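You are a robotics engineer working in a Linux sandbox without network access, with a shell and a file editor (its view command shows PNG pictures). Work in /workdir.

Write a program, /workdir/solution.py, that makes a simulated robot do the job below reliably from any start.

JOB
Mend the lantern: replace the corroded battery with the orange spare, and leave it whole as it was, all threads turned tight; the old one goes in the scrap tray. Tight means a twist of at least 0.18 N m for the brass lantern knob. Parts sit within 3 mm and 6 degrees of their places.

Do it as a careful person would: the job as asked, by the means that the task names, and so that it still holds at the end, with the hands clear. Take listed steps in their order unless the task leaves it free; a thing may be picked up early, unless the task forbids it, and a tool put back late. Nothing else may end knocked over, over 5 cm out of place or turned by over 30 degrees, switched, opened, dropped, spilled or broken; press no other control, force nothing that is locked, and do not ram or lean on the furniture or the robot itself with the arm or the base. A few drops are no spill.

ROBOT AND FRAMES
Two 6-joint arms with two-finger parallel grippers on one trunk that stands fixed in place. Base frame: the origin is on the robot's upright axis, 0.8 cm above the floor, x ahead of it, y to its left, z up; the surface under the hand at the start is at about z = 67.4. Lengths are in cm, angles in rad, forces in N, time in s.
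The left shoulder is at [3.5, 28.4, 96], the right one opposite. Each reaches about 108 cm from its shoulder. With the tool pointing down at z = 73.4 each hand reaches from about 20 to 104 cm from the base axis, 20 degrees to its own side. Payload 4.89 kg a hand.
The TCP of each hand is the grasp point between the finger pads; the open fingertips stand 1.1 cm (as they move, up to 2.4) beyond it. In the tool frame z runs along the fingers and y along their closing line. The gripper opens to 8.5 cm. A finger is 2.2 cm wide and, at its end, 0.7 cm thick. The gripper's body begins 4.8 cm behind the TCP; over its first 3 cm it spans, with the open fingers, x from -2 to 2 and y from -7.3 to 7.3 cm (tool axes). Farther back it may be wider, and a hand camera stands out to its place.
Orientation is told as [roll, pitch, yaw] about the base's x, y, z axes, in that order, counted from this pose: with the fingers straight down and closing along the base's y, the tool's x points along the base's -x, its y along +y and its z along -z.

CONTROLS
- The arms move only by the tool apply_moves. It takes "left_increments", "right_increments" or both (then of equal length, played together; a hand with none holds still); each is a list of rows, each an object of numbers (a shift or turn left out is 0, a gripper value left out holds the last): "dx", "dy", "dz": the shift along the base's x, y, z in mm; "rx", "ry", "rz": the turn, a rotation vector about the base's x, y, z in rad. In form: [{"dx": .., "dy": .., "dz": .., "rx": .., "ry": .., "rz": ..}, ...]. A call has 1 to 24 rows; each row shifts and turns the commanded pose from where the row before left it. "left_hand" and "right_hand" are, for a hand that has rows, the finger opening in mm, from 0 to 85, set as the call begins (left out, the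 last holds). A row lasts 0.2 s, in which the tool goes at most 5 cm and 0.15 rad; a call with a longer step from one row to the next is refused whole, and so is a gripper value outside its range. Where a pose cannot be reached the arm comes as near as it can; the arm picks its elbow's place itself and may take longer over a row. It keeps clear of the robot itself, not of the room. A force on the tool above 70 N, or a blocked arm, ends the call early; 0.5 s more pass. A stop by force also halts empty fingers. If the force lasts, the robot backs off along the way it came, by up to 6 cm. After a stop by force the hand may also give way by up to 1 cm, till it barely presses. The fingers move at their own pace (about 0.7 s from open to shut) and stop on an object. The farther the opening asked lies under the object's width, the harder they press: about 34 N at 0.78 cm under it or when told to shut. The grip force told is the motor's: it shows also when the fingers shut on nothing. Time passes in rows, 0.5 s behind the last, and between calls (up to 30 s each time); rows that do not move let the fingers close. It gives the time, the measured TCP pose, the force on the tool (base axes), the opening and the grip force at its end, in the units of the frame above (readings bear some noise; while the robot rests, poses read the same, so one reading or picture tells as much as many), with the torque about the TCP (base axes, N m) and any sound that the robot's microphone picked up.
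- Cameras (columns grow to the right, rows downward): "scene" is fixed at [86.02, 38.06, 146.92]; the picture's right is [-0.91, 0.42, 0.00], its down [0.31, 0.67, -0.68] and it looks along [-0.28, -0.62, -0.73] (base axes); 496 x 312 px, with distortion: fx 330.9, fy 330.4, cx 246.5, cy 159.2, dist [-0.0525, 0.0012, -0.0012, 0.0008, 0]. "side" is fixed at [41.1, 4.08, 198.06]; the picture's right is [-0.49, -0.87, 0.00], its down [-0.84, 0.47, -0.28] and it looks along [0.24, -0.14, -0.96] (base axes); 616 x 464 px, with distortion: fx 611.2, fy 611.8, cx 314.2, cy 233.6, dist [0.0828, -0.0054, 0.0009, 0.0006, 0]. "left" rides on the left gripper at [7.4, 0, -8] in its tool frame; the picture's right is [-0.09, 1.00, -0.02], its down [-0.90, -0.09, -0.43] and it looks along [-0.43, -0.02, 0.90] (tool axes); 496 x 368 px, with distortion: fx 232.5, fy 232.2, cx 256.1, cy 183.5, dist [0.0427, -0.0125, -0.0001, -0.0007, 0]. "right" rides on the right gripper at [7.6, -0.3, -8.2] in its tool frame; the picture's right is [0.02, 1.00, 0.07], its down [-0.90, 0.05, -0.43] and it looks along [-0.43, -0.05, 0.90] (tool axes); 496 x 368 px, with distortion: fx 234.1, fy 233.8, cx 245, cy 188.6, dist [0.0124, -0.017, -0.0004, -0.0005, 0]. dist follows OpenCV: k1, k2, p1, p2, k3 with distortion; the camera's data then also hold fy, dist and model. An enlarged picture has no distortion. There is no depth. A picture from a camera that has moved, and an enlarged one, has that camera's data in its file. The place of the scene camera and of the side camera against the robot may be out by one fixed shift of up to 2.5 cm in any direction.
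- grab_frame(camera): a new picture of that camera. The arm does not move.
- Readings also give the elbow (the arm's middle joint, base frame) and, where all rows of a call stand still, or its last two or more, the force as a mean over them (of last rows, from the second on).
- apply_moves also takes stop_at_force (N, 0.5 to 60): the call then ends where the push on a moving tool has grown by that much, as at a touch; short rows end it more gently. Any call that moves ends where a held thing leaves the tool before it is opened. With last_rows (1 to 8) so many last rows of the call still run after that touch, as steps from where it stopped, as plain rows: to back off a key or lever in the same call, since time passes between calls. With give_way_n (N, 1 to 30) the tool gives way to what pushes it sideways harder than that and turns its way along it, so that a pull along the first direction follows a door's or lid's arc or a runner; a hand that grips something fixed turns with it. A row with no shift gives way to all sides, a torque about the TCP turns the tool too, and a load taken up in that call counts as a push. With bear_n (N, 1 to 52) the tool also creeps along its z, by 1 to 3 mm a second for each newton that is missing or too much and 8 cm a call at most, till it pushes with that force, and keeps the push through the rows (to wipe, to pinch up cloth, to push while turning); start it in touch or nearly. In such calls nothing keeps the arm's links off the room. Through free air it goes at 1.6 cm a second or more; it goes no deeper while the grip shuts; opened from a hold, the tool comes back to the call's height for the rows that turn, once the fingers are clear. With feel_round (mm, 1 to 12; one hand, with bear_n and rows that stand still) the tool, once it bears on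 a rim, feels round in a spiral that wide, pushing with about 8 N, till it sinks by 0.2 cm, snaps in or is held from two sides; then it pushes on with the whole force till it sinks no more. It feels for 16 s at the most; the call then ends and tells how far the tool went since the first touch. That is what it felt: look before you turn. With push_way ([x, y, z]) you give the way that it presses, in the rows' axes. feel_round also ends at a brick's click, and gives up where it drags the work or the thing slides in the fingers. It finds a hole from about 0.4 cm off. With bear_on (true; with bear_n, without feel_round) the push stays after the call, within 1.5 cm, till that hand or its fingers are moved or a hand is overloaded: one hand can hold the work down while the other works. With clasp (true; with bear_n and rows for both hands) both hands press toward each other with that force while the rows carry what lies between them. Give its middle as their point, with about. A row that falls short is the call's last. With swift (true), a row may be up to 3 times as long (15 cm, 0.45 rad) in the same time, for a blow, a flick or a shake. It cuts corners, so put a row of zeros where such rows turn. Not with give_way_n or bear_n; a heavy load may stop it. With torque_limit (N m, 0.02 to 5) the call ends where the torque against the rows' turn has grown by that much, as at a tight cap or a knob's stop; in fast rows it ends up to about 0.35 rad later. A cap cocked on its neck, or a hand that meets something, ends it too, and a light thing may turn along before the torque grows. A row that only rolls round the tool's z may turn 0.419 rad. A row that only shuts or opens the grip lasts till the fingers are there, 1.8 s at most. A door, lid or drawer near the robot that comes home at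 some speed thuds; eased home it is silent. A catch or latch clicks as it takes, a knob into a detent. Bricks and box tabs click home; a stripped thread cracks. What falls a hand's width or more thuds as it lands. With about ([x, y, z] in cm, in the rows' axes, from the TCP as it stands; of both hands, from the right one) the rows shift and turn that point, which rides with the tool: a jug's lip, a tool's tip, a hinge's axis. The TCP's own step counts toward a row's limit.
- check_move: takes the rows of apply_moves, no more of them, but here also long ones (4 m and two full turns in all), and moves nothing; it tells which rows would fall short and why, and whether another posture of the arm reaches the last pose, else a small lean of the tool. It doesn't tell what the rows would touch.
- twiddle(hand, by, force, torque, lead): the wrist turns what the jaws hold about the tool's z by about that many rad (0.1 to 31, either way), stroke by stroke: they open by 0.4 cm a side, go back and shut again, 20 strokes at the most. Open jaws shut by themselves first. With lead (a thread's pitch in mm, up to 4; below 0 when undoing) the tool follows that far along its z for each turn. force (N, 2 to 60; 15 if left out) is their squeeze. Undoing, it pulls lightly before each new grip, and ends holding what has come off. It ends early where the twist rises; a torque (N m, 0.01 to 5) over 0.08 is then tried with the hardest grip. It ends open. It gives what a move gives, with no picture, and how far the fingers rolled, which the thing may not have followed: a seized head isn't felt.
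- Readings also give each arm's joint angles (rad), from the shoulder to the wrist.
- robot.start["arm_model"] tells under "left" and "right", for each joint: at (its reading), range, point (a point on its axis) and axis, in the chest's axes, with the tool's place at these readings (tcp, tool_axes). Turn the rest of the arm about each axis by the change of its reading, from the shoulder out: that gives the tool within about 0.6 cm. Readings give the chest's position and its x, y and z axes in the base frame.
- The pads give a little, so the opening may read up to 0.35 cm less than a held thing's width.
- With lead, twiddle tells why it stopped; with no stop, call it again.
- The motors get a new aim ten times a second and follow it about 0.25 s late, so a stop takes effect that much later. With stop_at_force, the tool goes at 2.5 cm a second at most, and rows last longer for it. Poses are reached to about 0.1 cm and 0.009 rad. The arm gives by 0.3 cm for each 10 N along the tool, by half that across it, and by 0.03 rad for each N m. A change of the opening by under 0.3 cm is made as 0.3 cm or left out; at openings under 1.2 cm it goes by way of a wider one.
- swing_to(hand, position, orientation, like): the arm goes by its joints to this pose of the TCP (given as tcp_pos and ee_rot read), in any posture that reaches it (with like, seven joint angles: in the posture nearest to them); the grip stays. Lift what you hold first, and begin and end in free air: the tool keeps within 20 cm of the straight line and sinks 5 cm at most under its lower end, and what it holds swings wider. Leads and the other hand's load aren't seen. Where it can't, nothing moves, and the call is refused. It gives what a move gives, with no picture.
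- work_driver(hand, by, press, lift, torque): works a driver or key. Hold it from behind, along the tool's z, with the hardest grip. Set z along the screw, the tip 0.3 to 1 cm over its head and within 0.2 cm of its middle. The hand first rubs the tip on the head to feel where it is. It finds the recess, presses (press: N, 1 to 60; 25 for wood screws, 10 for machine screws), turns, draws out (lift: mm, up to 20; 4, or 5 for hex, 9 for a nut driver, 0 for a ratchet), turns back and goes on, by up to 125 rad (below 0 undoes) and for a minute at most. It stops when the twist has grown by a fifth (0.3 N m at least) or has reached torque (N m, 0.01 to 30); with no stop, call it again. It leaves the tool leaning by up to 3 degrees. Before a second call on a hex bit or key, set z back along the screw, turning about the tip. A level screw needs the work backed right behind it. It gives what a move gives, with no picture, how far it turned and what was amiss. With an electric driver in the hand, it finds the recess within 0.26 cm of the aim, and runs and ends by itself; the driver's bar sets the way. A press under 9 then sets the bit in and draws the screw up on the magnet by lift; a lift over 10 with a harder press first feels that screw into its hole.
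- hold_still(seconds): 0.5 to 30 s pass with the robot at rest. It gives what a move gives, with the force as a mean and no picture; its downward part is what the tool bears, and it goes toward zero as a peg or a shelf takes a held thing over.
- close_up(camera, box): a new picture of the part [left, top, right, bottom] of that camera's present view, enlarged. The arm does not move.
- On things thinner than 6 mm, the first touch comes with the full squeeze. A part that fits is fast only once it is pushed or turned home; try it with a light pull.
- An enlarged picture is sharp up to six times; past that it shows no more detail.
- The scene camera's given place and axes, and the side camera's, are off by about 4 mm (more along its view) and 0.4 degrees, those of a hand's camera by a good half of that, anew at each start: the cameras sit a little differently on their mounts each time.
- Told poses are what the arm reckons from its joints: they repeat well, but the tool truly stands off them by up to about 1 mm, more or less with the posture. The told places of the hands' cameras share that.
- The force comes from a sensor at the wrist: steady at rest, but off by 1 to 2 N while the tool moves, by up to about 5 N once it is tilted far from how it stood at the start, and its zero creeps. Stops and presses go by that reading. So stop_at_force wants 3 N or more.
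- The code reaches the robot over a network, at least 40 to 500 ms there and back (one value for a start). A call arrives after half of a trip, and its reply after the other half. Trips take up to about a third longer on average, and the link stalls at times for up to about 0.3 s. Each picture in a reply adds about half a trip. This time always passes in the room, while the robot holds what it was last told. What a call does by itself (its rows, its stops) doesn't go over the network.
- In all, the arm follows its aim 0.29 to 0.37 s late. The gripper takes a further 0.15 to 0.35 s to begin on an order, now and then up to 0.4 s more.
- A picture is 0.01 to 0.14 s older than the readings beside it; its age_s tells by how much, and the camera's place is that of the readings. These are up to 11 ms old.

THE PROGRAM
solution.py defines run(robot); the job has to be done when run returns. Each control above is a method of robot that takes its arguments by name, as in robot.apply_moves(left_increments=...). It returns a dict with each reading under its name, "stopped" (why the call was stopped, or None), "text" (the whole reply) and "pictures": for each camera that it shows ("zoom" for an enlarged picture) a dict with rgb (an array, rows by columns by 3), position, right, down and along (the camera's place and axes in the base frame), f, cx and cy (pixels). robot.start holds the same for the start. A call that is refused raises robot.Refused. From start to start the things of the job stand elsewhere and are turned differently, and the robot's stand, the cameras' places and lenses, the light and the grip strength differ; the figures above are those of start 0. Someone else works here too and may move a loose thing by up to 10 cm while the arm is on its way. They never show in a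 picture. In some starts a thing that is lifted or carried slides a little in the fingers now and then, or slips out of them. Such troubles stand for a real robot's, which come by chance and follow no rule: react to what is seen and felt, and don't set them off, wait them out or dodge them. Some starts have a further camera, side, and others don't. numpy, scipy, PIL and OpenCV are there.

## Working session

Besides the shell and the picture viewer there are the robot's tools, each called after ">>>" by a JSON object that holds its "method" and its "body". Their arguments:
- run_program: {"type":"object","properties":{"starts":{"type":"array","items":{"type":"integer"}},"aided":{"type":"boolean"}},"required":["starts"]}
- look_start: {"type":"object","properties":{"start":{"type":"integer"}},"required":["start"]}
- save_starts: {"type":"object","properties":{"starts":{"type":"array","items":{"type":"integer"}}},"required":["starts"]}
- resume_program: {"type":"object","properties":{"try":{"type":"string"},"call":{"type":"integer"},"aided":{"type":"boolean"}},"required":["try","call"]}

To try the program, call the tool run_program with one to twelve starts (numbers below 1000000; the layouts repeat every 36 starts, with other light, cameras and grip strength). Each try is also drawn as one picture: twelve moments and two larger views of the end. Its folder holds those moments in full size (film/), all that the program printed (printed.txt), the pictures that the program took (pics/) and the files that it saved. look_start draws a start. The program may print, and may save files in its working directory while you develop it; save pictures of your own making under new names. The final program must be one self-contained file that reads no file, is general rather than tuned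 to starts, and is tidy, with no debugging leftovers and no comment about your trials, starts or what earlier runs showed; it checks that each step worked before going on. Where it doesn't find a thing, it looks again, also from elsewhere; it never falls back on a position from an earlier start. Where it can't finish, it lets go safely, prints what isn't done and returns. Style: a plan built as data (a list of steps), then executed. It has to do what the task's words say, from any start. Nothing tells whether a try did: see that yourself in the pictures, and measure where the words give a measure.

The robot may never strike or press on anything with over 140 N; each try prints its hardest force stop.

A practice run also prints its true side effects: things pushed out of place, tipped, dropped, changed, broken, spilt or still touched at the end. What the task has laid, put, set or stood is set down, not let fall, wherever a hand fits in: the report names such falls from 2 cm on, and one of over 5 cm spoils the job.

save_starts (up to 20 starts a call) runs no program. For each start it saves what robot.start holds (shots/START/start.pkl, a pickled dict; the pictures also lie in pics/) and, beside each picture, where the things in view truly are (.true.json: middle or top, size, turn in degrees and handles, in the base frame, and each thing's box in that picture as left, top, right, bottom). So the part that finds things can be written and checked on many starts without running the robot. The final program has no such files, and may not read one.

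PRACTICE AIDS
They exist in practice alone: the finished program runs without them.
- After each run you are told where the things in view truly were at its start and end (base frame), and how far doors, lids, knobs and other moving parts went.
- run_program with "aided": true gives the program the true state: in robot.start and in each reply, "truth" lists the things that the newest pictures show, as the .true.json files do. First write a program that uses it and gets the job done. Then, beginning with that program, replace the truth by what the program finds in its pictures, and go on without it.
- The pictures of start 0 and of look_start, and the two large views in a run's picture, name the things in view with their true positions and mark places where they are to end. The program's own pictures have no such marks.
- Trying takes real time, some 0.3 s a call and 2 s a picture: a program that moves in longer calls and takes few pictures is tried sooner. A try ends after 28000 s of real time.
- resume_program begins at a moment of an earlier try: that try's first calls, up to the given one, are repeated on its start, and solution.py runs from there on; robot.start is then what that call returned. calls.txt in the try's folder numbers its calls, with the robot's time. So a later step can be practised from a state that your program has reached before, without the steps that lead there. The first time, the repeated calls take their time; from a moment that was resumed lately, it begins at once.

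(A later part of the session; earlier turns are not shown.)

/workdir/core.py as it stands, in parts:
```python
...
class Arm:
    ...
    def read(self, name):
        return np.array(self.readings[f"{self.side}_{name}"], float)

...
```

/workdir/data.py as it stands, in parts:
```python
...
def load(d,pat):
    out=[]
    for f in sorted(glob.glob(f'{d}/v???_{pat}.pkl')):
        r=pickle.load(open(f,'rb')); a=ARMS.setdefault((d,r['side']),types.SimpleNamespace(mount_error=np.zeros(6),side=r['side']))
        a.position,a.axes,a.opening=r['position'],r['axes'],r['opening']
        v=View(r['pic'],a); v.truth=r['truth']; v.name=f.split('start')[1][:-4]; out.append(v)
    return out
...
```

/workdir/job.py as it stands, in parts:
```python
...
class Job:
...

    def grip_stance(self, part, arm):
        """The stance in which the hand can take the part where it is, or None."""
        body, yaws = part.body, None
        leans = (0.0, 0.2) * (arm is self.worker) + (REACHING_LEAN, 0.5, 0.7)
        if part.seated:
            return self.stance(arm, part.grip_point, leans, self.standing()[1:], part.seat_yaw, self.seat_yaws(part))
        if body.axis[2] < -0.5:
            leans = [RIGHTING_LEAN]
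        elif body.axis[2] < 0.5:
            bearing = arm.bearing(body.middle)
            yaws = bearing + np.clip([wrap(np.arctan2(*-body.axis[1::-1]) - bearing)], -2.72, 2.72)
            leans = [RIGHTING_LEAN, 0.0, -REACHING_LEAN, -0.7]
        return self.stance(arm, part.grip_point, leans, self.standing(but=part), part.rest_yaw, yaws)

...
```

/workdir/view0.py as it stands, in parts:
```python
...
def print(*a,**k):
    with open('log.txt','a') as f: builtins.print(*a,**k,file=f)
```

>>> {"method": "run_program", "body": {"starts": [0,1,2,3,5,9,11,12,13,14,17,18], "aided": true}}

```text
start 0: the program ran to its end; ended at 737 s after 285 calls; force stops 0; side effects: none; picture: runs/020_start0/film.png
truly, at the start (base frame, cm): cast lantern foot middle [84.7, -14.9, 72.9], turned -37.0 degrees; clear lantern globe middle [84.7, -14.9, 72.2], turned -37.0 degrees; solar lantern hood middle [84.7, -14.9, 76.1], turned -37.0 degrees; orange spare middle [79.1, 9.1, 71.0], turned 138.0 degrees; brass lantern knob middle [84.7, -14.9, 78.1], turned 175.0 degrees; corroded battery middle [83.7, -14.2, 72.5], turned -37.0 degrees; scrap top [80.3, -36.1, 67.8], turned -107.0 degrees; spare cell holder middle [80.9, 8.6, 68.7], turned -120.0 degrees; scrap tray middle [80.3, -36.1, 68.5], turned -107.0 degrees
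truly, at the end (base frame, cm): cast lantern foot middle [84.8, -15.2, 72.9], turned -37.0 degrees; clear lantern globe middle [84.8, -15.2, 72.2], turned -37.0 degrees; solar lantern hood middle [84.8, -15.2, 76.1], turned -37.0 degrees; orange spare middle [83.8, -14.4, 72.5], turned 76.0 degrees; brass lantern knob middle [84.8, -15.2, 78.1], turned 108.0 degrees; corroded battery middle [80.5, -35.5, 68.4], turned -9.0 degrees; scrap top [80.3, -36.1, 67.8], turned -107.0 degrees
truly, parts that move: tachometer button slides from 0 (shut) to 2 (open) mm: -0 at the start, -0 to -0 on the way, -0 at the end; tester jaw slides from 9 (shut) to 0 (open) mm: 0 at the start, 0 to 0 on the way, 0 at the end; light meter power button slides from 0 (shut) to 2 (open) mm: -0 at the start, -0 to -0 on the way, -0 at the end; flashlight button slides from 0 (shut) to 2 (open) mm: -0 at the start, -0 to -0 on the way, -0 at the end
Trouble: stopped in row 2 (left hand): the held thing left the tool; the commanded pose is now the measured one
The knob is tightened to 0.34 N m.
The lantern is mended.

start 1: the program ran to its end; ended at 664 s after 257 calls; force stops 0; side effects: none; picture: runs/020_start1/film.png
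truly, at the start (base frame, cm): cast lantern foot middle [78.2, -23.3, 73.6], turned -148.0 degrees; clear lantern globe middle [78.2, -23.3, 72.9], turned -148.0 degrees; solar lantern hood middle [78.2, -23.3, 76.7], turned -148.0 degrees; orange spare middle [80.6, 2.9, 71.8], turned -107.0 degrees; brass lantern knob middle [78.2, -23.3, 78.7], turned -100.0 degrees; corroded battery middle [79.2, -22.6, 73.2], turned -148.0 degrees; scrap top [74.8, -46.3, 68.6], turned -104.0 degrees; spare cell holder middle [79.3, 5.4, 69.5], turned -92.0 degrees; scrap tray middle [74.8, -46.3, 69.3], turned -104.0 degrees
truly, at the end (base frame, cm): cast lantern foot middle [78.4, -23.3, 73.6], turned -151.0 degrees; clear lantern globe middle [78.5, -23.4, 72.9], turned -152.0 degrees; solar lantern hood middle [78.5, -23.3, 76.7], turned -152.0 degrees; orange spare middle [79.5, -22.7, 73.2], turned 81.0 degrees; brass lantern knob middle [78.4, -23.3, 78.6], turned 91.0 degrees; corroded battery middle [75.4, -46.4, 69.3], turned 52.0 degrees; scrap top [74.8, -46.3, 68.6], turned -104.0 degrees; scrap tray middle [74.8, -46.3, 69.3], turned -104.0 degrees
truly, parts that move: tachometer button slides from 0 (shut) to 2 (open) mm: -0 at the start, -0 to -0 on the way, -0 at the end; copper pickup ring turns from -20 (shut) to 20 (open) degrees: 0.5 at the start, 0.5 to 0.5 on the way, 0.5 at the end; tester jaw slides from 9 (shut) to 0 (open) mm: 0 at the start, 0 to 0 on the way, 0 at the end; light meter power button slides from 0 (shut) to 2 (open) mm: -0 at the start, -0 to -0 on the way, -0 at the end; flashlight button slides from 0 (shut) to 2 (open) mm: -0 at the start, -0 to -0 on the way, -0 at the end
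The knob is tightened to 0.38 N m.
The lantern is mended.

start 2: the program ran to its end; ended at 798 s after 368 calls; force stops 0; side effects: gl cell on the floor; picture: runs/020_start2/film.png
truly, at the start (base frame, cm): cast lantern foot middle [81.4, 5.7, 75.9], turned -87.0 degrees; clear lantern globe middle [81.4, 5.7, 75.2], turned -87.0 degrees; solar lantern hood middle [81.4, 5.7, 78.9], turned -87.0 degrees; orange spare middle [87.8, 23.3, 74.1], turned -80.0 degrees; brass lantern knob middle [81.4, 5.7, 80.8], turned -87.0 degrees; corroded battery middle [81.4, 7.0, 75.5], turned -87.0 degrees; scrap top [88.9, -26.4, 71.1], turned -97.0 degrees; scrap tray middle [88.9, -26.4, 71.8], turned -97.0 degrees; battery tester middle [103.5, -32.5, 72.0], turned -81.0 degrees; tester jaw middle [105.3, -34.9, 72.9], slid to 0.0 (shut 0.8, open 0.0)
truly, at the end (base frame, cm): cast lantern foot middle [81.5, 5.6, 75.9], turned -88.0 degrees; clear lantern globe middle [77.1, -10.9, 73.9], turned -99.0 degrees; solar lantern hood middle [90.6, 14.6, 71.7], turned -80.0 degrees; orange spare middle [55.8, 13.6, 0.0], turned 109.0 degrees; brass lantern knob middle [82.3, 16.8, 71.6], turned -132.0 degrees; corroded battery middle [77.9, 16.6, 71.4], turned -125.0 degrees; scrap top [88.6, -27.1, 71.1], turned -97.0 degrees
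truly, parts that move: tester jaw slides from 8 (shut) to 0 (open) mm: 0 at the start, 0 to 0 on the way, 0 at the end; light meter power button slides from 0 (shut) to 2 (open) mm: -0 at the start, -0 to -0 on the way, -0 at the end; tachometer button slides from 0 (shut) to 2 (open) mm: -0 at the start, -0 to -0 on the way, -0 at the end; copper pickup ring turns from -20 (shut) to 20 (open) degrees: 0.7 at the start, 0.7 to 0.7 on the way, 0.7 at the end
Trouble: stopped in row 21 (left hand): the held thing left the tool; the commanded pose is now the measured one
Trouble: the fingers missed the spare
Trouble: the spare does not go home
Trouble: the left hand met something on its way
Trouble: stopped in row 10 (left hand): the held thing left the tool; the commanded pose is now the measured one
Not done: put the spare in; put the globe back; put the hood back; set the knob on the rod; screw the knob tight; stand the lantern where it was; look the work over; take the hands away.

start 3: the program ran to its end; ended at 594 s after 252 calls; force stops 0; side effects: none; picture: runs/020_start3/film.png
truly, at the start (base frame, cm): cast lantern foot middle [79.9, 34.5, 72.9], turned -77.0 degrees; clear lantern globe middle [79.9, 34.5, 72.3], turned -77.0 degrees; solar lantern hood middle [79.9, 34.5, 75.8], turned -77.0 degrees; orange spare middle [78.5, 49.1, 71.2], turned -29.0 degrees; brass lantern knob middle [79.9, 34.5, 77.7], turned -77.0 degrees; corroded battery middle [79.6, 35.7, 72.5], turned -77.0 degrees; scrap top [91.6, 6.6, 68.2], turned -68.0 degrees; scrap tray middle [91.6, 6.6, 68.9], turned -68.0 degrees; spare cell holder middle [76.7, 51.5, 69.0], turned -95.0 degrees
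truly, at the end (base frame, cm): cast lantern foot middle [79.9, 34.5, 72.9], turned -71.0 degrees; clear lantern globe middle [79.9, 34.5, 72.3], turned -71.0 degrees; solar lantern hood middle [80.0, 34.5, 75.8], turned -71.0 degrees; orange spare middle [79.5, 35.7, 72.5], turned -120.0 degrees; brass lantern knob middle [79.9, 34.5, 77.7], turned -73.0 degrees; corroded battery middle [91.5, 6.5, 68.9], turned -2.0 degrees; scrap top [91.6, 6.6, 68.2], turned -68.0 degrees; spare cell holder middle [76.7, 51.5, 69.0], turned -95.0 degrees
truly, parts that move: copper pickup ring turns from -20 (shut) to 20 (open) degrees: -0 at the start, -0 to -0 on the way, -0 at the end; tachometer button slides from 0 (shut) to 2 (open) mm: -0 at the start, -0 to -0 on the way, -0 at the end; toy robot body turns from -16 (shut) to 16 (open) degrees: 0 at the start, 0 to 0 on the way, 0 at the end; tester jaw slides from 8 (shut) to 0 (open) mm: 0 at the start, 0 to 0 on the way, 0 at the end
The knob is tightened to 0.35 N m.
The lantern is mended.

start 5: the program ran to its end; ended at 565 s after 245 calls; force stops 0; side effects: none; picture: runs/020_start5/film.png
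truly, at the start (base frame, cm): cast lantern foot middle [73.4, 37.9, 69.8], turned -69.0 degrees; clear lantern globe middle [73.4, 37.9, 69.1], turned -69.0 degrees; solar lantern hood middle [73.4, 37.9, 72.7], turned -69.0 degrees; orange spare middle [70.0, 50.2, 68.1], turned 34.0 degrees; brass lantern knob middle [73.4, 37.9, 74.6], turned 39.0 degrees; corroded battery middle [73.0, 39.1, 69.4], turned -69.0 degrees; scrap top [83.6, 11.8, 65.2], turned -111.0 degrees; spare cell holder middle [69.7, 50.0, 66.0], turned -59.0 degrees
truly, at the end (base frame, cm): cast lantern foot middle [73.5, 37.9, 69.8], turned -70.0 degrees; clear lantern globe middle [73.6, 37.8, 69.1], turned -70.0 degrees; solar lantern hood middle [73.6, 37.8, 72.7], turned -70.0 degrees; orange spare middle [73.1, 39.0, 69.4], turned -54.0 degrees; brass lantern knob middle [73.5, 37.9, 74.5], turned -83.0 degrees; corroded battery middle [83.5, 12.0, 65.8], turned 55.0 degrees; scrap top [83.6, 11.8, 65.2], turned -111.0 degrees; spare cell holder middle [69.7, 50.0, 66.0], turned -59.0 degrees
truly, parts that move: copper pickup ring turns from -20 (shut) to 20 (open) degrees: -2.7 at the start, -2.7 to -2.7 on the way, -2.7 at the end; pickup leads turns from -4 (shut) to 30 (open) degrees: -1.2 at the start, -1.2 to -1.2 on the way, -1.2 at the end; tachometer button slides from 0 (shut) to 2 (open) mm: -0 at the start, -0 to -0 on the way, -0 at the end; tester jaw slides from 8 (shut) to 0 (open) mm: 0 at the start, 0 to 0 on the way, 0 at the end
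The knob is tightened to 0.35 N m.
The lantern is mended.

start 9: the program ran to its end; ended at 696 s after 295 calls; force stops 0; side effects: none; picture: runs/020_start9/film.png
truly, at the start (base frame, cm): cast lantern foot middle [85.9, -2.2, 78.0], turned -98.0 degrees; clear lantern globe middle [85.9, -2.2, 77.2], turned -98.0 degrees; solar lantern hood middle [85.9, -2.2, 81.1], turned -98.0 degrees; orange spare middle [93.8, 11.1, 76.1], turned 165.0 degrees; brass lantern knob middle [85.9, -2.2, 83.2], turned -61.0 degrees; corroded battery middle [86.1, -1.0, 77.5], turned -98.0 degrees; scrap top [86.6, -30.6, 72.9], turned -101.0 degrees
truly, at the end (base frame, cm): cast lantern foot middle [83.6, -3.2, 78.0], turned -97.0 degrees; clear lantern globe middle [83.7, -3.2, 77.2], turned -95.0 degrees; solar lantern hood middle [83.7, -3.2, 81.0], turned -94.0 degrees; orange spare middle [83.8, -1.9, 77.5], turned -20.0 degrees; brass lantern knob middle [83.6, -3.2, 83.0], turned 53.0 degrees; corroded battery middle [85.7, -29.7, 73.6], turned 49.0 degrees; scrap top [86.6, -30.6, 72.9], turned -101.0 degrees
truly, parts that move: tachometer button slides from 0 (shut) to 2 (open) mm: -0 at the start, -0 to -0 on the way, -0 at the end; pickup leads turns from -4 (shut) to 30 (open) degrees: 0.2 at the start, 0.2 to 0.2 on the way, 0.2 at the end; copper pickup ring turns from -20 (shut) to 20 (open) degrees: 0.1 at the start, 0.1 to 0.1 on the way, 0.1 at the end; tester jaw slides from 8 (shut) to 0 (open) mm: 0 at the start, 0 to 0 on the way, 0 at the end
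The knob is tightened to 0.38 N m.
The lantern is mended.

start 11: the program ran to its end; ended at 682 s after 265 calls; force stops 0; side effects: none; picture: runs/020_start11/film.png
truly, at the start (base frame, cm): cast lantern foot middle [78.5, -15.4, 74.5], turned -116.0 degrees; clear lantern globe middle [78.5, -15.4, 73.7], turned -116.0 degrees; solar lantern hood middle [78.5, -15.4, 77.5], turned -116.0 degrees; orange spare middle [82.9, 10.9, 72.6], turned -30.0 degrees; brass lantern knob middle [78.5, -15.4, 79.5], turned 37.0 degrees; corroded battery middle [79.0, -14.3, 74.0], turned -116.0 degrees; scrap top [77.7, -28.9, 69.5], turned -83.0 degrees; scrap tray middle [77.7, -28.9, 70.2], turned -83.0 degrees; spare cell holder middle [83.8, 14.0, 70.3], turned -85.0 degrees
truly, at the end (base frame, cm): cast lantern foot middle [78.6, -15.4, 74.5], turned -110.0 degrees; clear lantern globe middle [78.6, -15.4, 73.7], turned -111.0 degrees; solar lantern hood middle [78.5, -15.4, 77.5], turned -111.0 degrees; orange spare middle [79.0, -14.3, 74.0], turned -166.0 degrees; brass lantern knob middle [78.6, -15.4, 79.4], turned 98.0 degrees; corroded battery middle [77.5, -28.6, 70.1], turned 66.0 degrees; scrap top [77.8, -28.9, 69.5], turned -83.0 degrees
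truly, parts that move: tachometer button slides from 0 (shut) to 2 (open) mm: -0 at the start, -0 to -0 on the way, -0 at the end; pickup leads turns from -4 (shut) to 30 (open) degrees: 0.3 at the start, 0.3 to 0.3 on the way, 0.3 at the end; copper pickup ring turns from -20 (shut) to 20 (open) degrees: 0.1 at the start, 0.1 to 0.1 on the way, 0.1 at the end; light meter power button slides from 0 (shut) to 2 (open) mm: -0 at the start, -0 to -0 on the way, -0 at the end; tester jaw slides from 8 (shut) to 0 (open) mm: 0 at the start, 0 to 0 on the way, 0 at the end
The knob is tightened to 0.34 N m.
The lantern is mended.

start 12: the program ran to its end; ended at 635 s after 273 calls; force stops 0; side effects: none; picture: runs/020_start12/film.png
truly, at the start (base frame, cm): cast lantern foot middle [81.0, 10.1, 78.0], turned -114.0 degrees; clear lantern globe middle [81.0, 10.1, 77.3], turned -114.0 degrees; solar lantern hood middle [81.0, 10.1, 81.1], turned -114.0 degrees; orange spare middle [74.9, 34.2, 76.1], turned 4.0 degrees; brass lantern knob middle [81.0, 10.1, 83.2], turned 140.0 degrees; corroded battery middle [81.5, 11.2, 77.6], turned -114.0 degrees; scrap top [72.7, -12.8, 72.9], turned -112.0 degrees; scrap tray middle [72.7, -12.8, 73.7], turned -112.0 degrees; spare cell holder middle [76.4, 34.0, 73.8], turned -82.0 degrees; battery middle [88.1, -35.9, 73.6], turned 21.0 degrees; light meter middle [92.6, 42.0, 74.0], turned -136.0 degrees; battery middle [88.7, -38.2, 73.6], turned 21.0 degrees; red flashlight middle [92.2, 53.2, 74.2], turned 10.0 degrees
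truly, at the end (base frame, cm): cast lantern foot middle [81.1, 10.1, 78.0], turned -110.0 degrees; clear lantern globe middle [81.2, 10.1, 77.3], turned -111.0 degrees; solar lantern hood middle [81.1, 10.1, 81.1], turned -111.0 degrees; orange spare middle [81.5, 11.2, 77.6], turned -111.0 degrees; brass lantern knob middle [81.1, 10.0, 83.1], turned 135.0 degrees; corroded battery middle [72.8, -13.1, 73.6], turned 36.0 degrees; scrap top [72.7, -12.8, 72.9], turned -112.0 degrees; spare cell holder middle [76.4, 34.0, 73.8], turned -82.0 degrees
truly, parts that move: tachometer button slides from 0 (shut) to 2 (open) mm: -0 at the start, -0 to -0 on the way, -0 at the end; copper pickup ring turns from -20 (shut) to 20 (open) degrees: -0.9 at the start, -0.9 to -0.9 on the way, -0.9 at the end; tester jaw slides from 9 (shut) to 0 (open) mm: 0 at the start, 0 to 0 on the way, 0 at the end
Trouble: the fingers missed the knob
The knob is tightened to 0.35 N m.
The lantern is mended.

start 13: the program ran to its end; ended at 719 s after 289 calls; force stops 0; side effects: none; picture: runs/020_start13/film.png
truly, at the start (base frame, cm): cast lantern foot middle [75.9, 13.1, 72.6], turned -59.0 degrees; clear lantern globe middle [75.9, 13.1, 71.9], turned -59.0 degrees; solar lantern hood middle [75.9, 13.1, 75.6], turned -59.0 degrees; orange spare middle [80.0, 34.4, 70.8], turned 163.0 degrees; brass lantern knob middle [75.9, 13.1, 77.6], turned 115.0 degrees; corroded battery middle [75.3, 14.1, 72.2], turned -59.0 degrees; scrap top [89.5, -3.7, 67.7], turned -64.0 degrees; spare cell holder middle [78.5, 36.7, 68.5], turned -102.0 degrees
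truly, at the end (base frame, cm): cast lantern foot middle [76.0, 13.2, 72.6], turned -144.0 degrees; clear lantern globe middle [76.0, 13.2, 71.9], turned -155.0 degrees; solar lantern hood middle [76.0, 13.2, 75.6], turned -157.0 degrees; orange spare middle [77.0, 13.9, 72.2], turned 13.0 degrees; brass lantern knob middle [76.0, 13.2, 77.5], turned 120.0 degrees; corroded battery middle [89.4, -4.3, 68.4], turned -2.0 degrees; scrap top [89.5, -3.7, 67.7], turned -64.0 degrees
truly, parts that move: tachometer button slides from 0 (shut) to 2 (open) mm: -0 at the start, -0 to -0 on the way, -0 at the end; light meter power button slides from 0 (shut) to 2 (open) mm: -0 at the start, -0 to -0 on the way, -0 at the end; pickup leads turns from -4 (shut) to 30 (open) degrees: 0.2 at the start, 0.2 to 0.2 on the way, 0.2 at the end; copper pickup ring turns from -20 (shut) to 20 (open) degrees: 0 at the start, 0 to 0 on the way, 0 at the end; tester jaw slides from 8 (shut) to 0 (open) mm: 0 at the start, 0 to 0 on the way, 0 at the end
Trouble: the fingers missed the globe
The knob is tightened to 0.35 N m.
The lantern is mended.

start 14: the program ran to its end; ended at 737 s after 298 calls; force stops 0; side effects: none; picture: runs/020_start14/film.png
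truly, at the start (base frame, cm): cast lantern foot middle [92.4, -17.9, 75.0], turned -86.0 degrees; clear lantern globe middle [92.4, -17.9, 74.2], turned -86.0 degrees; solar lantern hood middle [92.4, -17.9, 78.0], turned -86.0 degrees; orange spare middle [97.7, 11.0, 73.1], turned -43.0 degrees; brass lantern knob middle [92.4, -17.9, 79.9], turned -86.0 degrees; scrap top [86.7, -35.3, 70.0], turned -95.0 degrees; scrap tray middle [86.7, -35.3, 70.8], turned -95.0 degrees
truly, at the end (base frame, cm): cast lantern foot middle [90.5, -18.4, 75.0], turned -86.0 degrees; clear lantern globe middle [90.5, -18.3, 74.2], turned -86.0 degrees; solar lantern hood middle [90.5, -18.3, 78.0], turned -85.0 degrees; orange spare middle [90.4, -17.1, 74.5], turned -114.0 degrees; brass lantern knob middle [90.5, -18.4, 79.9], turned 143.0 degrees; corroded battery middle [86.9, -35.5, 70.7], turned 62.0 degrees; scrap top [86.7, -35.3, 70.0], turned -95.0 degrees
truly, parts that move: tachometer button slides from 0 (shut) to 2 (open) mm: -0 at the start, -0 to -0 on the way, -0 at the end; pickup leads turns from -4 (shut) to 30 (open) degrees: -0.7 at the start, -0.7 to -0.7 on the way, -0.7 at the end; copper pickup ring turns from -20 (shut) to 20 (open) degrees: -1.3 at the start, -1.3 to -1.3 on the way, -1.3 at the end; light meter power button slides from 0 (shut) to 2 (open) mm: -0 at the start, -0 to -0 on the way, -0 at the end; flashlight button slides from 0 (shut) to 2 (open) mm: -0 at the start, -0 to -0 on the way, -0 at the end; tester jaw slides from 9 (shut) to 0 (open) mm: 0 at the start, 0 to 0 on the way, 0 at the end
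The knob is tightened to 0.35 N m.
The lantern is mended.

start 17: the program ran to its end; ended at 788 s after 309 calls; force stops 0; side effects: none; picture: runs/020_start17/film.png
truly, at the start (base frame, cm): cast lantern foot middle [79.2, 26.1, 75.7], turned -71.0 degrees; clear lantern globe middle [79.2, 26.1, 75.0], turned -71.0 degrees; solar lantern hood middle [79.2, 26.1, 78.7], turned -71.0 degrees; orange spare middle [70.5, 43.9, 73.9], turned -107.0 degrees; brass lantern knob middle [79.2, 26.1, 80.8], turned -92.0 degrees; corroded battery middle [78.8, 27.2, 75.3], turned -71.0 degrees; scrap top [81.6, -3.6, 70.9], turned -60.0 degrees; spare cell holder middle [69.8, 45.5, 71.7], turned -67.0 degrees; scrap tray middle [81.6, -3.6, 71.6], turned -60.0 degrees
truly, at the end (base frame, cm): cast lantern foot middle [79.4, 25.7, 75.7], turned -82.0 degrees; clear lantern globe middle [79.5, 25.7, 75.0], turned -81.0 degrees; solar lantern hood middle [79.4, 25.7, 78.7], turned -66.0 degrees; orange spare middle [79.2, 26.9, 75.3], turned 158.0 degrees; brass lantern knob middle [79.4, 25.7, 80.6], turned 57.0 degrees; corroded battery middle [82.1, -3.6, 71.5], turned 45.0 degrees; scrap top [81.6, -3.6, 70.9], turned -60.0 degrees; spare cell holder middle [69.8, 45.5, 71.7], turned -67.0 degrees
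truly, parts that move: tachometer button slides from 0 (shut) to 2 (open) mm: -0 at the start, -0 to -0 on the way, -0 at the end; copper pickup ring turns from -20 (shut) to 20 (open) degrees: -0 at the start, -0 to -0 on the way, -0 at the end; pickup leads turns from -4 (shut) to 30 (open) degrees: 0 at the start, 0 to 0 on the way, 0 at the end; tester jaw slides from 9 (shut) to 0 (open) mm: 0 at the start, 0 to 0 on the way, 0 at the end
The knob is tightened to 0.35 N m.
The lantern is mended.

start 18: the program ran to its end; ended at 663 s after 279 calls; force stops 0; side effects: none; picture: runs/020_start18/film.png
truly, at the start (base frame, cm): cast lantern foot middle [75.0, 6.0, 69.5], turned -135.0 degrees; clear lantern globe middle [75.0, 6.0, 68.8], turned -135.0 degrees; solar lantern hood middle [75.0, 6.0, 72.3], turned -135.0 degrees; orange spare middle [69.4, 31.5, 67.8], turned 173.0 degrees; brass lantern knob middle [75.0, 6.0, 74.1], turned -161.0 degrees; corroded battery middle [75.8, 6.8, 69.1], turned -135.0 degrees; scrap top [76.8, -14.2, 64.9], turned -65.0 degrees; spare cell holder middle [69.1, 33.1, 65.7], turned -81.0 degrees; scrap tray middle [76.8, -14.2, 65.6], turned -65.0 degrees; light meter power button middle [77.1, 44.6, 66.7], slid to -0.0 (shut 0.0, open 0.2); light meter middle [78.8, 47.1, 66.0], turned -34.0 degrees; tachometer button middle [95.4, -7.6, 67.4], slid to -0.0 (shut 0.0, open 0.2); red flashlight middle [86.2, 54.5, 66.0], turned -34.0 degrees; black plastic cover middle [95.8, 37.8, 65.5], turned -91.0 degrees; optical tachometer middle [96.0, -6.8, 66.0], turned -36.0 degrees; battery tester middle [98.2, -19.8, 65.8], turned -65.0 degrees
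truly, at the end (base frame, cm): cast lantern foot middle [75.2, 5.9, 69.5], turned -135.0 degrees; clear lantern globe middle [75.2, 5.9, 68.8], turned -135.0 degrees; solar lantern hood middle [75.2, 5.9, 72.3], turned -140.0 degrees; orange spare middle [76.0, 6.7, 69.1], turned 36.0 degrees; brass lantern knob middle [75.2, 5.9, 74.0], turned 105.0 degrees; corroded battery middle [76.8, -14.4, 65.5], turned 36.0 degrees; scrap top [76.8, -14.2, 64.9], turned -65.0 degrees; spare cell holder middle [69.1, 33.1, 65.7], turned -81.0 degrees; light meter power button middle [77.1, 44.6, 66.7], slid to -0.0 (shut 0.0, open 0.2); light meter middle [78.8, 47.1, 66.0], turned -34.0 degrees
truly, parts that move: light meter power button slides from 0 (shut) to 2 (open) mm: -0 at the start, -0 to -0 on the way, -0 at the end; tachometer button slides from 0 (shut) to 2 (open) mm: -0 at the start, -0 to -0 on the way, -0 at the end; tester jaw slides from 8 (shut) to 0 (open) mm: 0 at the start, 0 to 0 on the way, 0 at the end; pickup leads turns from -4 (shut) to 30 (open) degrees: -1 at the start, -1 to -1 on the way, -1 at the end; copper pickup ring turns from -20 (shut) to 20 (open) degrees: -2.2 at the start, -2.2 to -2.2 on the way, -2.2 at the end
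Trouble: the fingers missed the knob
The knob is tightened to 0.35 N m.
The lantern is mended.
```

```bash
cd /workdir; cat > lg.py <<'EOF'
import sys,re
# lg.py run from to [nomoves]: compact log
L=open('runs/%s/log.txt'%sys.argv[1]).read().split('\n')
for i,l in enumerate(L):
    if int(sys.argv[2])<=i+1<=int(sys.argv[3]):
        t=l.strip()
        if 'grip_stance' in t or t.startswith('< find_foot') or t.startswith('> find_foot'): continue
        if t.startswith('!!') and L[i-1].strip().startswith('!!'): continue
        if len(sys.argv)>4 and t.startswith('.') and 'stopped' not in t: continue
        t=re.sub(r'stops so far.*? N','',t); t=re.sub(r'stopped in row \d+\)?:','ST',t); t=t.replace('the force on the tool changed by as muc','force').replace(', ',' ')
        t=re.sub(r'^\. (\d+) [\d.]+',r'.\1',t); t=re.sub(r' +',' ',t)
        print(i+1,t[:125])
EOF
grep -n "^>" runs/020_start2/log.txt | tr '\n' ';'; echo; n=$(grep -n "^> scrap" runs/020_start2/log.txt | head -1 | cut -d: -f1); python3 lg.py 020_start2 $n $((n+150)) x
```

```text
1:> survey;14:> measure_lantern;29:> draw_near;30:> feel_lantern;38:> find_spare;52:> unscrew knob;97:> put_aside knob;108:> put_aside hood;132:> put_aside globe;155:> scrap old battery;224:> refit spare;251:> recover;262:> refit spare;778:> recover;781:> refit spare;1000:> recover;1011:> refit spare;1042:> recover;1050:> recover;
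155 > scrap old battery
156 > take old battery
159 < best_near v19 1.50 = (0.58,B[81.5 5.65 70.78])
161 < best_near v19 0.25 = (0.43,B[81.4 6.94 73.24])
164 < best_near v20 1.50 = (0.60,B[81.49 5.68 70.78])
166 < best_near v20 0.25 = (0.39,B[81.42 6.94 73.24])
168 > grasp old battery [81.45 6.94 78.09] -1.53 0.00
173 > note_held old battery B[81.45 6.94 73.24]
174 HOLD B[-0.05 -0. 4.83][ 0. 0. -1.] -0.0
175 > set_down
176 > lower [74.74 -2.7 75.61] -1.39 0.00
179 > sink 75.61
180 .108 l [74.8 -2.7 75.59] [0.0 -1.4] F [0.1 -0.4 1.4] T 0.03 w 1.27 ST forceh
181 < sink = True
182 < lower = True
184 > take old battery right
192 > confirm old battery (B[74.82 -2.74 70.78]) -0.35
195 < best_near v21 1.50 = (0.43,B[74.77 -2.84 70.78])
196 < best_near v22 1.50 = (0.41,B[74.72 -2.65 70.78])
197 < confirm = True
199 > grasp old battery [74.25 -2.48 75.54] -0.35 0.35
204 > note_held old battery B[74.76 -2.66 70.78]
205 HOLD B[1.13 0. 4.64][-0.34 0. -0.94] 0.35
206 > sight_tray
209 < find_tray (v23) = ([ 88.75 -26.25 70.6 ],0.00)
210 < sight_tray = False
211 < tray_stance = ([ 87.38 -25.7 75.14],2.76,-0.50)
212 > lower [ 87.38 -25.7 75.14] 2.76 -0.50
215 > sink 75.14
216 .125 r [87.32 -25.65 75.17] [0.504 2.759] F [0.2 0.8 -1.6] T -0.05 w 1.27 ST force
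217 < sink = True
218 < lower = True
220 > sight_tray
222 < find_tray (v24) = ([ 88.75 -26.25 70.6 ],7.31)
223 < sight_tray = True
224 > refit spare
225 > take spare
233 > confirm spare (B[87.86 23.31 71.91]) -0.06
236 < best_near v25 1.50 = (0.42,B[87.86 23.31 71.91])
237 < best_near v26 1.50 = (0.40,B[87.81 23.31 71.91])
238 < confirm = True
240 > grasp spare [87.85 23.31 76.77] -0.06 0.00
245 > note_held spare B[87.85 23.31 71.91]
246 HOLD B[-0.06 -0. 4.76][ 0. 0. -1.] -0.0
248 .139 l [81.45 5.72 87.59] [0.0 -0.843] F [0.4 0.1 0.3] T 0.0 w 0.55 ST the held thing left the tool; the comma
249 !! find_foot stopped in row 21 (left hand): the held thing left the tool; the commanded pose is now the measured one
251 > recover
254 > seen_seated spare
257 < best_near v27 1.50 = (0.60,B[81.51 5.68 70.78])
259 < best_near v27 0.25 = (0.47,B[81.45 6.93 73.24])
260 < best_near v27 0.25 = (0.14,B[81.41 7.14 73.24])
261 < seen_seated = False
262 > refit spare
263 > take spare
264 > confirm spare (B[81.51 5.71 70.78]) None
267 < best_near v28 1.50 = (0.16,B[83. 4.36 70.78])
268 < best_near v29 1.50 = (0.12,B[82.62 5.66 70.78])
269 < confirm = False
270 > search spare
272 likely (0.28,B[85.24 8.61 71.43][-0.12 -0.99 0. ])
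273 > confirm spare (B[85.58 8.54 71.43][-0.27 -0.96 0. ],B[85.47 8.57 71.43][-0.22 -0.98 0. ],B[85.36 8.59 71.43][-0.17 -0.99 0.
276 < best_near v31 1.50 = (0.13,B[86.28 7.8 71.43][-0.27 -0.96 0. ])
277 < best_near v32 1.50 = (0.14,B[84.19 7.68 71.43][-0.27 -0.96 0. ])
278 < best_near v31 1.50 = (0.15,B[85.99 7.31 71.43][-0.22 -0.98 0. ])
279 < best_near v32 1.50 = (0.13,B[86.19 8.21 71.43][-0.22 -0.98 0. ])
280 < best_near v31 1.50 = (0.15,B[85.87 7.33 71.43][-0.17 -0.99 0. ])
281 < best_near v32 1.50 = (0.13,B[83.88 7.83 71.43][-0.17 -0.99 0. ])
282 < best_near v31 1.50 = (0.14,B[85.93 8.61 71.43][-0.12 -0.99 0. ])
283 < best_near v32 1.50 = (0.11,B[83.85 7.71 71.43][-0.12 -0.99 0. ])
284 < best_near v31 1.50 = (0.15,B[85.77 8.75 71.43][-0.07 -1. 0. ])
285 < best_near v32 1.50 = (0.12,B[84.86 8.75 71.43][-0.07 -1. 0. ])
286 < best_near v31 1.50 = (0.13,B[85.66 8.75 71.43][-0.02 -1. 0. ])
287 < best_near v32 1.50 = (0.12,B[84.7 8.8 71.43][-0.02 -1. 0. ])
288 < best_near v31 1.50 = (0.12,B[85.45 8.75 71.43][ 0.03 -1. 0. ])
289 < best_near v32 1.50 = (0.13,B[83.51 7.6 71.43][ 0.03 -1. 0. ])
290 < best_near v31 1.50 = (0.13,B[84.18 9.74 72.56][-0.27 -0.96 0. ])
291 < best_near v32 1.50 = (0.13,B[84.16 9.27 72.56][-0.27 -0.96 0. ])
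292 < best_near v31 1.50 = (0.16,B[83.98 9.72 72.56][-0.22 -0.98 0. ])
293 < best_near v32 1.50 = (0.12,B[84.01 9.34 72.56][-0.22 -0.98 0. ])
294 < best_near v31 1.50 = (0.15,B[85.73 8.38 72.56][-0.17 -0.99 0. ])
295 < best_near v32 1.50 = (0.10,B[85.53 7.52 72.56][-0.17 -0.99 0. ])
296 < best_near v31 1.50 = (0.15,B[85.57 8.4 72.56][-0.12 -0.99 0. ])
297 < best_near v32 1.50 = (0.11,B[84.81 8.69 72.56][-0.12 -0.99 0. ])
298 < best_near v31 1.50 = (0.16,B[85.45 8.82 72.56][-0.07 -1. 0. ])
299 < best_near v32 1.50 = (0.12,B[84.61 8.7 72.56][-0.07 -1. 0. ])
300 < best_near v31 1.50 = (0.13,B[84.56 9.69 72.56][-0.02 -1. 0. ])
301 < best_near v32 1.50 = (0.12,B[84.41 8.71 72.56][-0.02 -1. 0. ])
302 < best_near v31 1.50 = (0.12,B[84.61 9.36 72.56][ 0.03 -1. 0. ])
303 < best_near v32 1.50 = (0.10,B[84.43 8.58 72.56][ 0.03 -1. 0. ])
304 < confirm = False
305 likely (0.21,B[82.55 1.03 71.43][0.52 0.85 0. ])
```

```bash
cd /workdir && python3 lg.py 020_start2 305 1100 x | grep -v "best_near" | sed -E 's/(> confirm spare \(B[^B]*),B.*/\1/' | grep -v "confirm = False" | grep -v "^[0-9]* likely (0.1[0-7]" | cut -c1-100; python3 - <<'EOF'
import pickle,glob
last=None
for f in sorted(glob.glob('/workdir/runs/020_start2/v*.pkl'))[24:]:
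    T=pickle.load(open(f,'rb'))['truth']
    s=[(T[n]['centre'],T[n]['tilt']) for n in('orange spare','corroded battery')]
    if s!=last: print(f[-24:],s)
    last=s
EOF
```

```text
305 likely (0.21,B[82.55 1.03 71.43][0.52 0.85 0. ])
306 > confirm spare (B[82.27 1.24 71.43][0.64 0.76 0. ]
342 likely (0.30,B[ 75.42 -13.18 71.43][-1. 0.08 0. ])
343 > confirm spare (B[ 75.36 -13.52 71.43][-0.97 0.23 0. ]
375 likely (0.24,B[75.42 -9.79 71.43][-1. -0.09 0. ])
376 > confirm spare (B[ 75.42 -10.14 71.43][-1. 0.06 0. ]
409 likely (0.21,B[80.76 17.66 70.78])
410 > confirm spare (B[80.76 17.66 70.78]
422 likely (0.19,B[86.15 15.43 71.43][-0.97 0.25 0. ])
423 > confirm spare (B[86.04 15.1 71.43][-0.92 0.39 0. ]
456 likely (0.21,B[92.91 10.14 71.43][0.04 1. 0. ])
457 > confirm spare (B[92.57 10.18 71.43][0.19 0.98 0. ]
489 likely (0.18,B[91.96 7.46 71.43][-0.13 0.99 0. ])
491 likely (0.23,B[ 75.92 -13.33 71.43][-1. 0.08 0. ])
492 > confirm spare (B[ 75.86 -13.67 71.43][-0.97 0.23 0. ]
524 likely (0.19,B[75.85 -8.62 71.43][-0.97 0.25 0. ])
525 > confirm spare (B[75.74 -8.95 71.43][-0.92 0.39 0. ]
563 likely (0.23,B[106.41 -19.51 71.43][0.04 1. 0. ])
564 > confirm spare (B[106.07 -19.47 71.43][0.19 0.98 0. ]
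596 likely (0.23,B[100.32 -19.31 71.43][0.21 0.98 0. ])
597 > confirm spare (B[ 99.99 -19.21 71.43][0.35 0.94 0. ]
632 likely (0.37,B[106.81 25.41 71.43][-0.13 0.99 0. ])
633 > confirm spare (B[106.46 25.39 71.43][0.02 1. 0. ]
665 likely (0.24,B[95.55 13.3 71.43][-0.97 -0.26 0. ])
666 > confirm spare (B[95.61 12.96 71.43][-0.99 -0.11 0. ]
701 likely (0.36,B[ 86.52 -25.24 71.43][ 0.95 -0.33 0. ])
702 > confirm spare (B[ 86.66 -24.92 71.43][ 0.89 -0.46 0. ]
733 < confirm = True
735 > grasp spare [ 89.56 -26.36 73.38] 2.75 0.00
742 > note_held spare B[ 86.53 -25.14 71.43][ 0.93 -0.37 0. ]
743 HOLD B[-3.32 0. 2.02][ 1. -0.01 -0. ] -1.570796
744 > set_down
745 > lower [74.5 -3.72 73.45] 1.33 0.00
749 > sink 73.45
750 .239 r [74.5 -3.77 73.12] [0.003 1.335] F [0.0 -0.2 1.4] T -0.01 w 1.32 stopped in row 1d): the 
751 < sink = True
752 < lower = True
761 > confirm spare (B[75.27 -0.55 71.43][-0.23 -0.97 0. ]) 1.34
766 < confirm = True
768 > grasp spare [74.34 -4.27 73.38] 1.34 0.00
775 !! grasp the fingers missed the spare
778 > recover
781 > refit spare
782 > take spare
788 > confirm spare (B[75.08 -1.09 71.43][-0.23 -0.97 0. ]) 1.34
794 > search spare
796 likely (0.31,B[ 75.82 -11.79 71.43][-1. 0.08 0. ])
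797 > confirm spare (B[ 75.76 -12.13 71.43][-0.97 0.23 0. ]
829 likely (0.25,B[81.89 -3. 71.43][-0.12 -0.99 0. ])
830 > confirm spare (B[82.23 -3.07 71.43][-0.27 -0.96 0. ]
861 < confirm = True
863 > grasp spare [81.56 -6.01 73.38] 1.40 0.00
869 > note_held spare B[82.12 -2.8 71.43][-0.17 -0.99 0. ]
870 HOLD B[-3.22 0. 1.94][ 1. 0. -0.] -1.570796
871 > set_down
872 > lower [79.1 25.04 73.37] -0.05 0.00
876 > sink 73.37
877 .277 l [79.18 25.02 73.33] [-0.001 -0.05] F [-0.5 -0.6 2.8] T 0.01 w 1.27 ST forceh
878 < sink = True
879 < lower = True
886 > confirm spare (B[82.4 24.85 71.43][-1. 0.05 0. ]) -0.05
891 < confirm = True
893 > grasp spare [77.85 25.41 73.61] -0.05 0.50
900 > note_held spare B[81.87 25.21 71.43][-1. 0.05 0. ]
901 HOLD B[-2.53 -0. 3.78][ 0.88 0. -0.48] -1.070796
902 > set_down
903 > lower [81.01 26.85 74.82] 1.07 -1.07
907 > sink 74.82
908 .292 l [81.0 26.92 74.83] [1.066 1.066] F [-2.3 3.9 -0.6] T 0.54 w 1.32 ST forceh
909 < sink = True
910 < lower = True
917 > confirm spare (B[80.01 25.07 70.78]) -0.05
923 > search spare
925 likely (0.34,B[81.21 24.77 75.41][ 0. 0. -1.])
926 > confirm spare (B[81.21 24.77 70.78]
937 < confirm = True
939 > grasp spare [80.05 25.02 76.77] -0.05 0.00
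944 > note_held spare B[80.05 25.02 71.91]
945 HOLD B[-0.02 -0. 4.93][ 0. 0. -1.] -0.0
957 > sink 78.16
958 .316 l [81.51 6.94 79.34] [-0.004 -1.529] F [0.3 -0.3 1.3] T 0.02 w 1.27 ST forceh
959 .317 l [81.5 6.93 79.34] [-0.002 -1.529] F [0.5 -0.5 1.5] T 0.01 w 1.27 ST forceh
960 < sink = False
962 > sink 78.16
963 .319 l [81.53 7.11 79.34] [-0.004 -1.529] F [0.8 -1.4 1.8] T 0.0 w 1.27 ST forceh
964 .320 l [81.53 7.1 79.34] [-0.002 -1.529] F [0.8 -1.2 1.9] T 0.0 w 1.27 ST forceh
965 < sink = False
970 > sink 78.16
971 .325 l [81.49 6.76 79.35] [-0.002 -1.529] F [0.7 -0.7 0.6] T 0.02 w 1.27 ST forceh
972 .326 l [81.48 6.76 79.35] [-0.002 -1.529] F [0.4 -0.6 0.5] T 0.01 w 1.27 ST forceh
973 < sink = False
976 > sink 78.16
977 .329 l [81.63 6.95 79.31] [-0.004 -1.529] F [1.4 -0.6 1.6] T 0.0 w 1.27 ST forceh
978 .330 l [81.63 6.95 79.31] [-0.002 -1.529] F [1.2 -0.6 2.5] T 0.0 w 1.27 ST forceh
979 < sink = False
984 > sink 78.16
985 .335 l [81.25 6.96 80.69] [-0.002 -1.529] F [1.5 -1.5 2.3] T 0.0 w 1.27 ST forceh
986 < sink = False
990 > sink 78.16
991 .339 l [81.47 7.24 80.74] [-0.004 -1.529] F [-0.4 -1.1 1.7] T -0.01 w 1.27 ST forceh
992 < sink = False
996 > sink 78.16
997 .343 l [81.49 6.6 80.77] [0.009 -1.525] F [1.4 1.4 1.6] T 0.0 w 1.27 ST forceh
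998 < sink = False
999 !! refit the spare does not go home
1000 > recover
1002 > set_down
1003 > lower [79.99 25. 75.71] -0.05 0.00
1006 > sink 75.71
1007 .347 l [79.92 24.86 76.86] [0.001 -0.054] F [1.0 -0.6 2.4] T 0.0 w 1.27 ST forceh
1008 < sink = True
1009 < lower = True
1011 > refit spare
1012 > take spare
1018 > confirm spare (B[79.93 24.85 70.78]) -0.05
1023 < confirm = True
1025 > grasp spare [79.41 24.88 75.64] -0.05 0.00
1032 > note_held spare B[79.41 24.88 70.78]
1033 HOLD B[-0.02 -0. 4.84][ 0. 0. -1.] -0.0
1040 .362 l [81.5 6.8 85.94] [-0.002 -1.536] F [0.3 -0.5 3.2] T 0.02 w 1.27 ST forceh
1041 !! refit the left hand met something on its way
1042 > recover
1044 > set_down
1045 > lower [79.98 25. 75.62] -0.05 0.00
1046 .364 l [80.26 20.52 87.77] [-0.007 -1.368] F [1.2 0.0 0.8] T -0.01 w 0.55 heard: thud ST the he
1047 !! lower stopped in row 10 (left hand): the held thing left the tool; the commanded pose is now
1050 > recover
1055 
art2/v024_sight_tray.pkl [([87.8, 23.3, 74.1], 0), ([89.1, -26.2, 71.7], 90)]
tart2/v027_find_foot.pkl [([55.8, 13.6, 0.0], 90), ([89.1, -26.2, 71.7], 90)]
rt2/v068_confirm-spa.pkl [([55.8, 13.6, 0.0], 90), ([74.6, -3.2, 71.4], 90)]
rt2/v070_confirm-spa.pkl [([55.8, 13.6, 0.0], 90), ([81.6, -5.5, 71.4], 90)]
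rt2/v077_confirm-spa.pkl [([55.8, 13.6, 0.0], 90), ([79.6, 25.3, 71.4], 90)]
rt2/v079_confirm-spa.pkl [([55.8, 13.6, 0.0], 90), ([80.0, 25.0, 73.0], 180)]
tart2/v084_find_foot.pkl [([55.8, 13.6, 0.0], 90), ([81.5, 5.8, 84.1], 179)]
rt2/v085_confirm-spa.pkl [([55.8, 13.6, 0.0], 90), ([79.9, 24.9, 73.0], 180)]
tart2/v087_find_foot.pkl [([55.8, 13.6, 0.0], 90), ([81.5, 5.2, 85.1], 179)]
```

```bash
cd /workdir && cat data2.py gam.py; python3 lg.py 020_start2 700 1030 x | grep -A2 -B1 -E "best_near v(66|67|68|69|77|78|82|83|85|86) " | grep best_near | awk '{print $4,$7}' | tr -d '(' | cut -d, -f1 | sort -k1,1 -k2,2r | awk '!s[$1]++' | tr '\n' ';'; ls runs/020_start2/v0{6,7,8}*.pkl | xargs -n1 basename | tr '\n' ' '
```

```text
import pickle,glob,types,re,numpy as np,cv2,time
exec(open('core.py').read()+open('vision.py').read()+open('job.py').read())
from mont import mont
from data import N,tbase,tscale,bright,draw
def ld(f):
    r=pickle.load(open(f,'rb')); d=f.rsplit('/',1)[0]
    err=r.get('err')
    if err is None:
        c=pickle.load(open(d+'/cal.pk','rb')); err=c[1] if c[0]==r['side'] else np.zeros(6)
    a=types.SimpleNamespace(mount_error=err,side=r['side'],position=r['position'],axes=r['axes'],opening=r['opening'])
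    v=View(r['pic'],a); v.truth=r['truth']; v.name=f[5:8]+'_'+f.split('start')[1][:-4]; return v
def crop(v,p,half,out=300,bodies=()):
    px=v.project(p); h=half/v.pixel_size(p); sc=out/2/h
    im=bright(v); M=np.array([[sc,0,out/2-sc*px[0]],[0,sc,out/2-sc*px[1]]])
    im=cv2.warpAffine(im,M,(out,out),flags=cv2.INTER_CUBIC)
    for b,c in zip(bodies,((0,255,0),(255,0,255),(255,255,0))):
        for q in b.trace(v,*b.outline(v))[0]: cv2.circle(im,tuple(int(x) for x in np.rint((M[:,:2]@q+M[:,2])*16)),12,c,-1,cv2.LINE_AA,4)
    return im
import sys,pickle,glob,cv2,numpy as np
from mont import mont
cols=int(sys.argv[1]); sc=float(sys.argv[2]); fs=sys.argv[3:]
def g(im):
    im=im.astype(float); im/=np.percentile(im,97); return (np.clip(im,0,1)**0.7*255).astype(np.uint8)
mont([cv2.resize(g(pickle.load(open(f,'rb'))['pic']['rgb'][:,:,::-1]),None,fx=sc,fy=sc,interpolation=cv2.INTER_AREA if sc<1 else cv2.INTER_CUBIC) for f in fs],cols,'v/a.png',[f.split('start')[1][:-4] for f in fs])
v66 0.35;v67 0.30;v68 0.24;v69 0.37;v77 0.38;v78 0.32;v82 0.29;v83 0.25;v85 0.34;v86 0.23;v060_search-spa.pkl v061_confirm-spa.pkl v062_confirm-spa.pkl v063_confirm-spa.pkl v064_confirm-spa.pkl v065_search-spa.pkl v066_confirm-spa.pkl v067_confirm-spa.pkl v068_confirm-spa.pkl v069_confirm-spa.pkl v070_confirm-spa.pkl v071_confirm-spa.pkl v072_search-spa.pkl v073_confirm-spa.pkl v074_confirm-spa.pkl v075_confirm-spa.pkl v076_confirm-spa.pkl v077_confirm-spa.pkl v078_confirm-spa.pkl v079_confirm-spa.pkl v080_confirm-spa.pkl v081_search-spa.pkl v082_confirm-spa.pkl v083_confirm-spa.pkl v084_find_foot.pkl v085_confirm-spa.pkl v086_confirm-spa.pkl v087_find_foot.pkl 
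```

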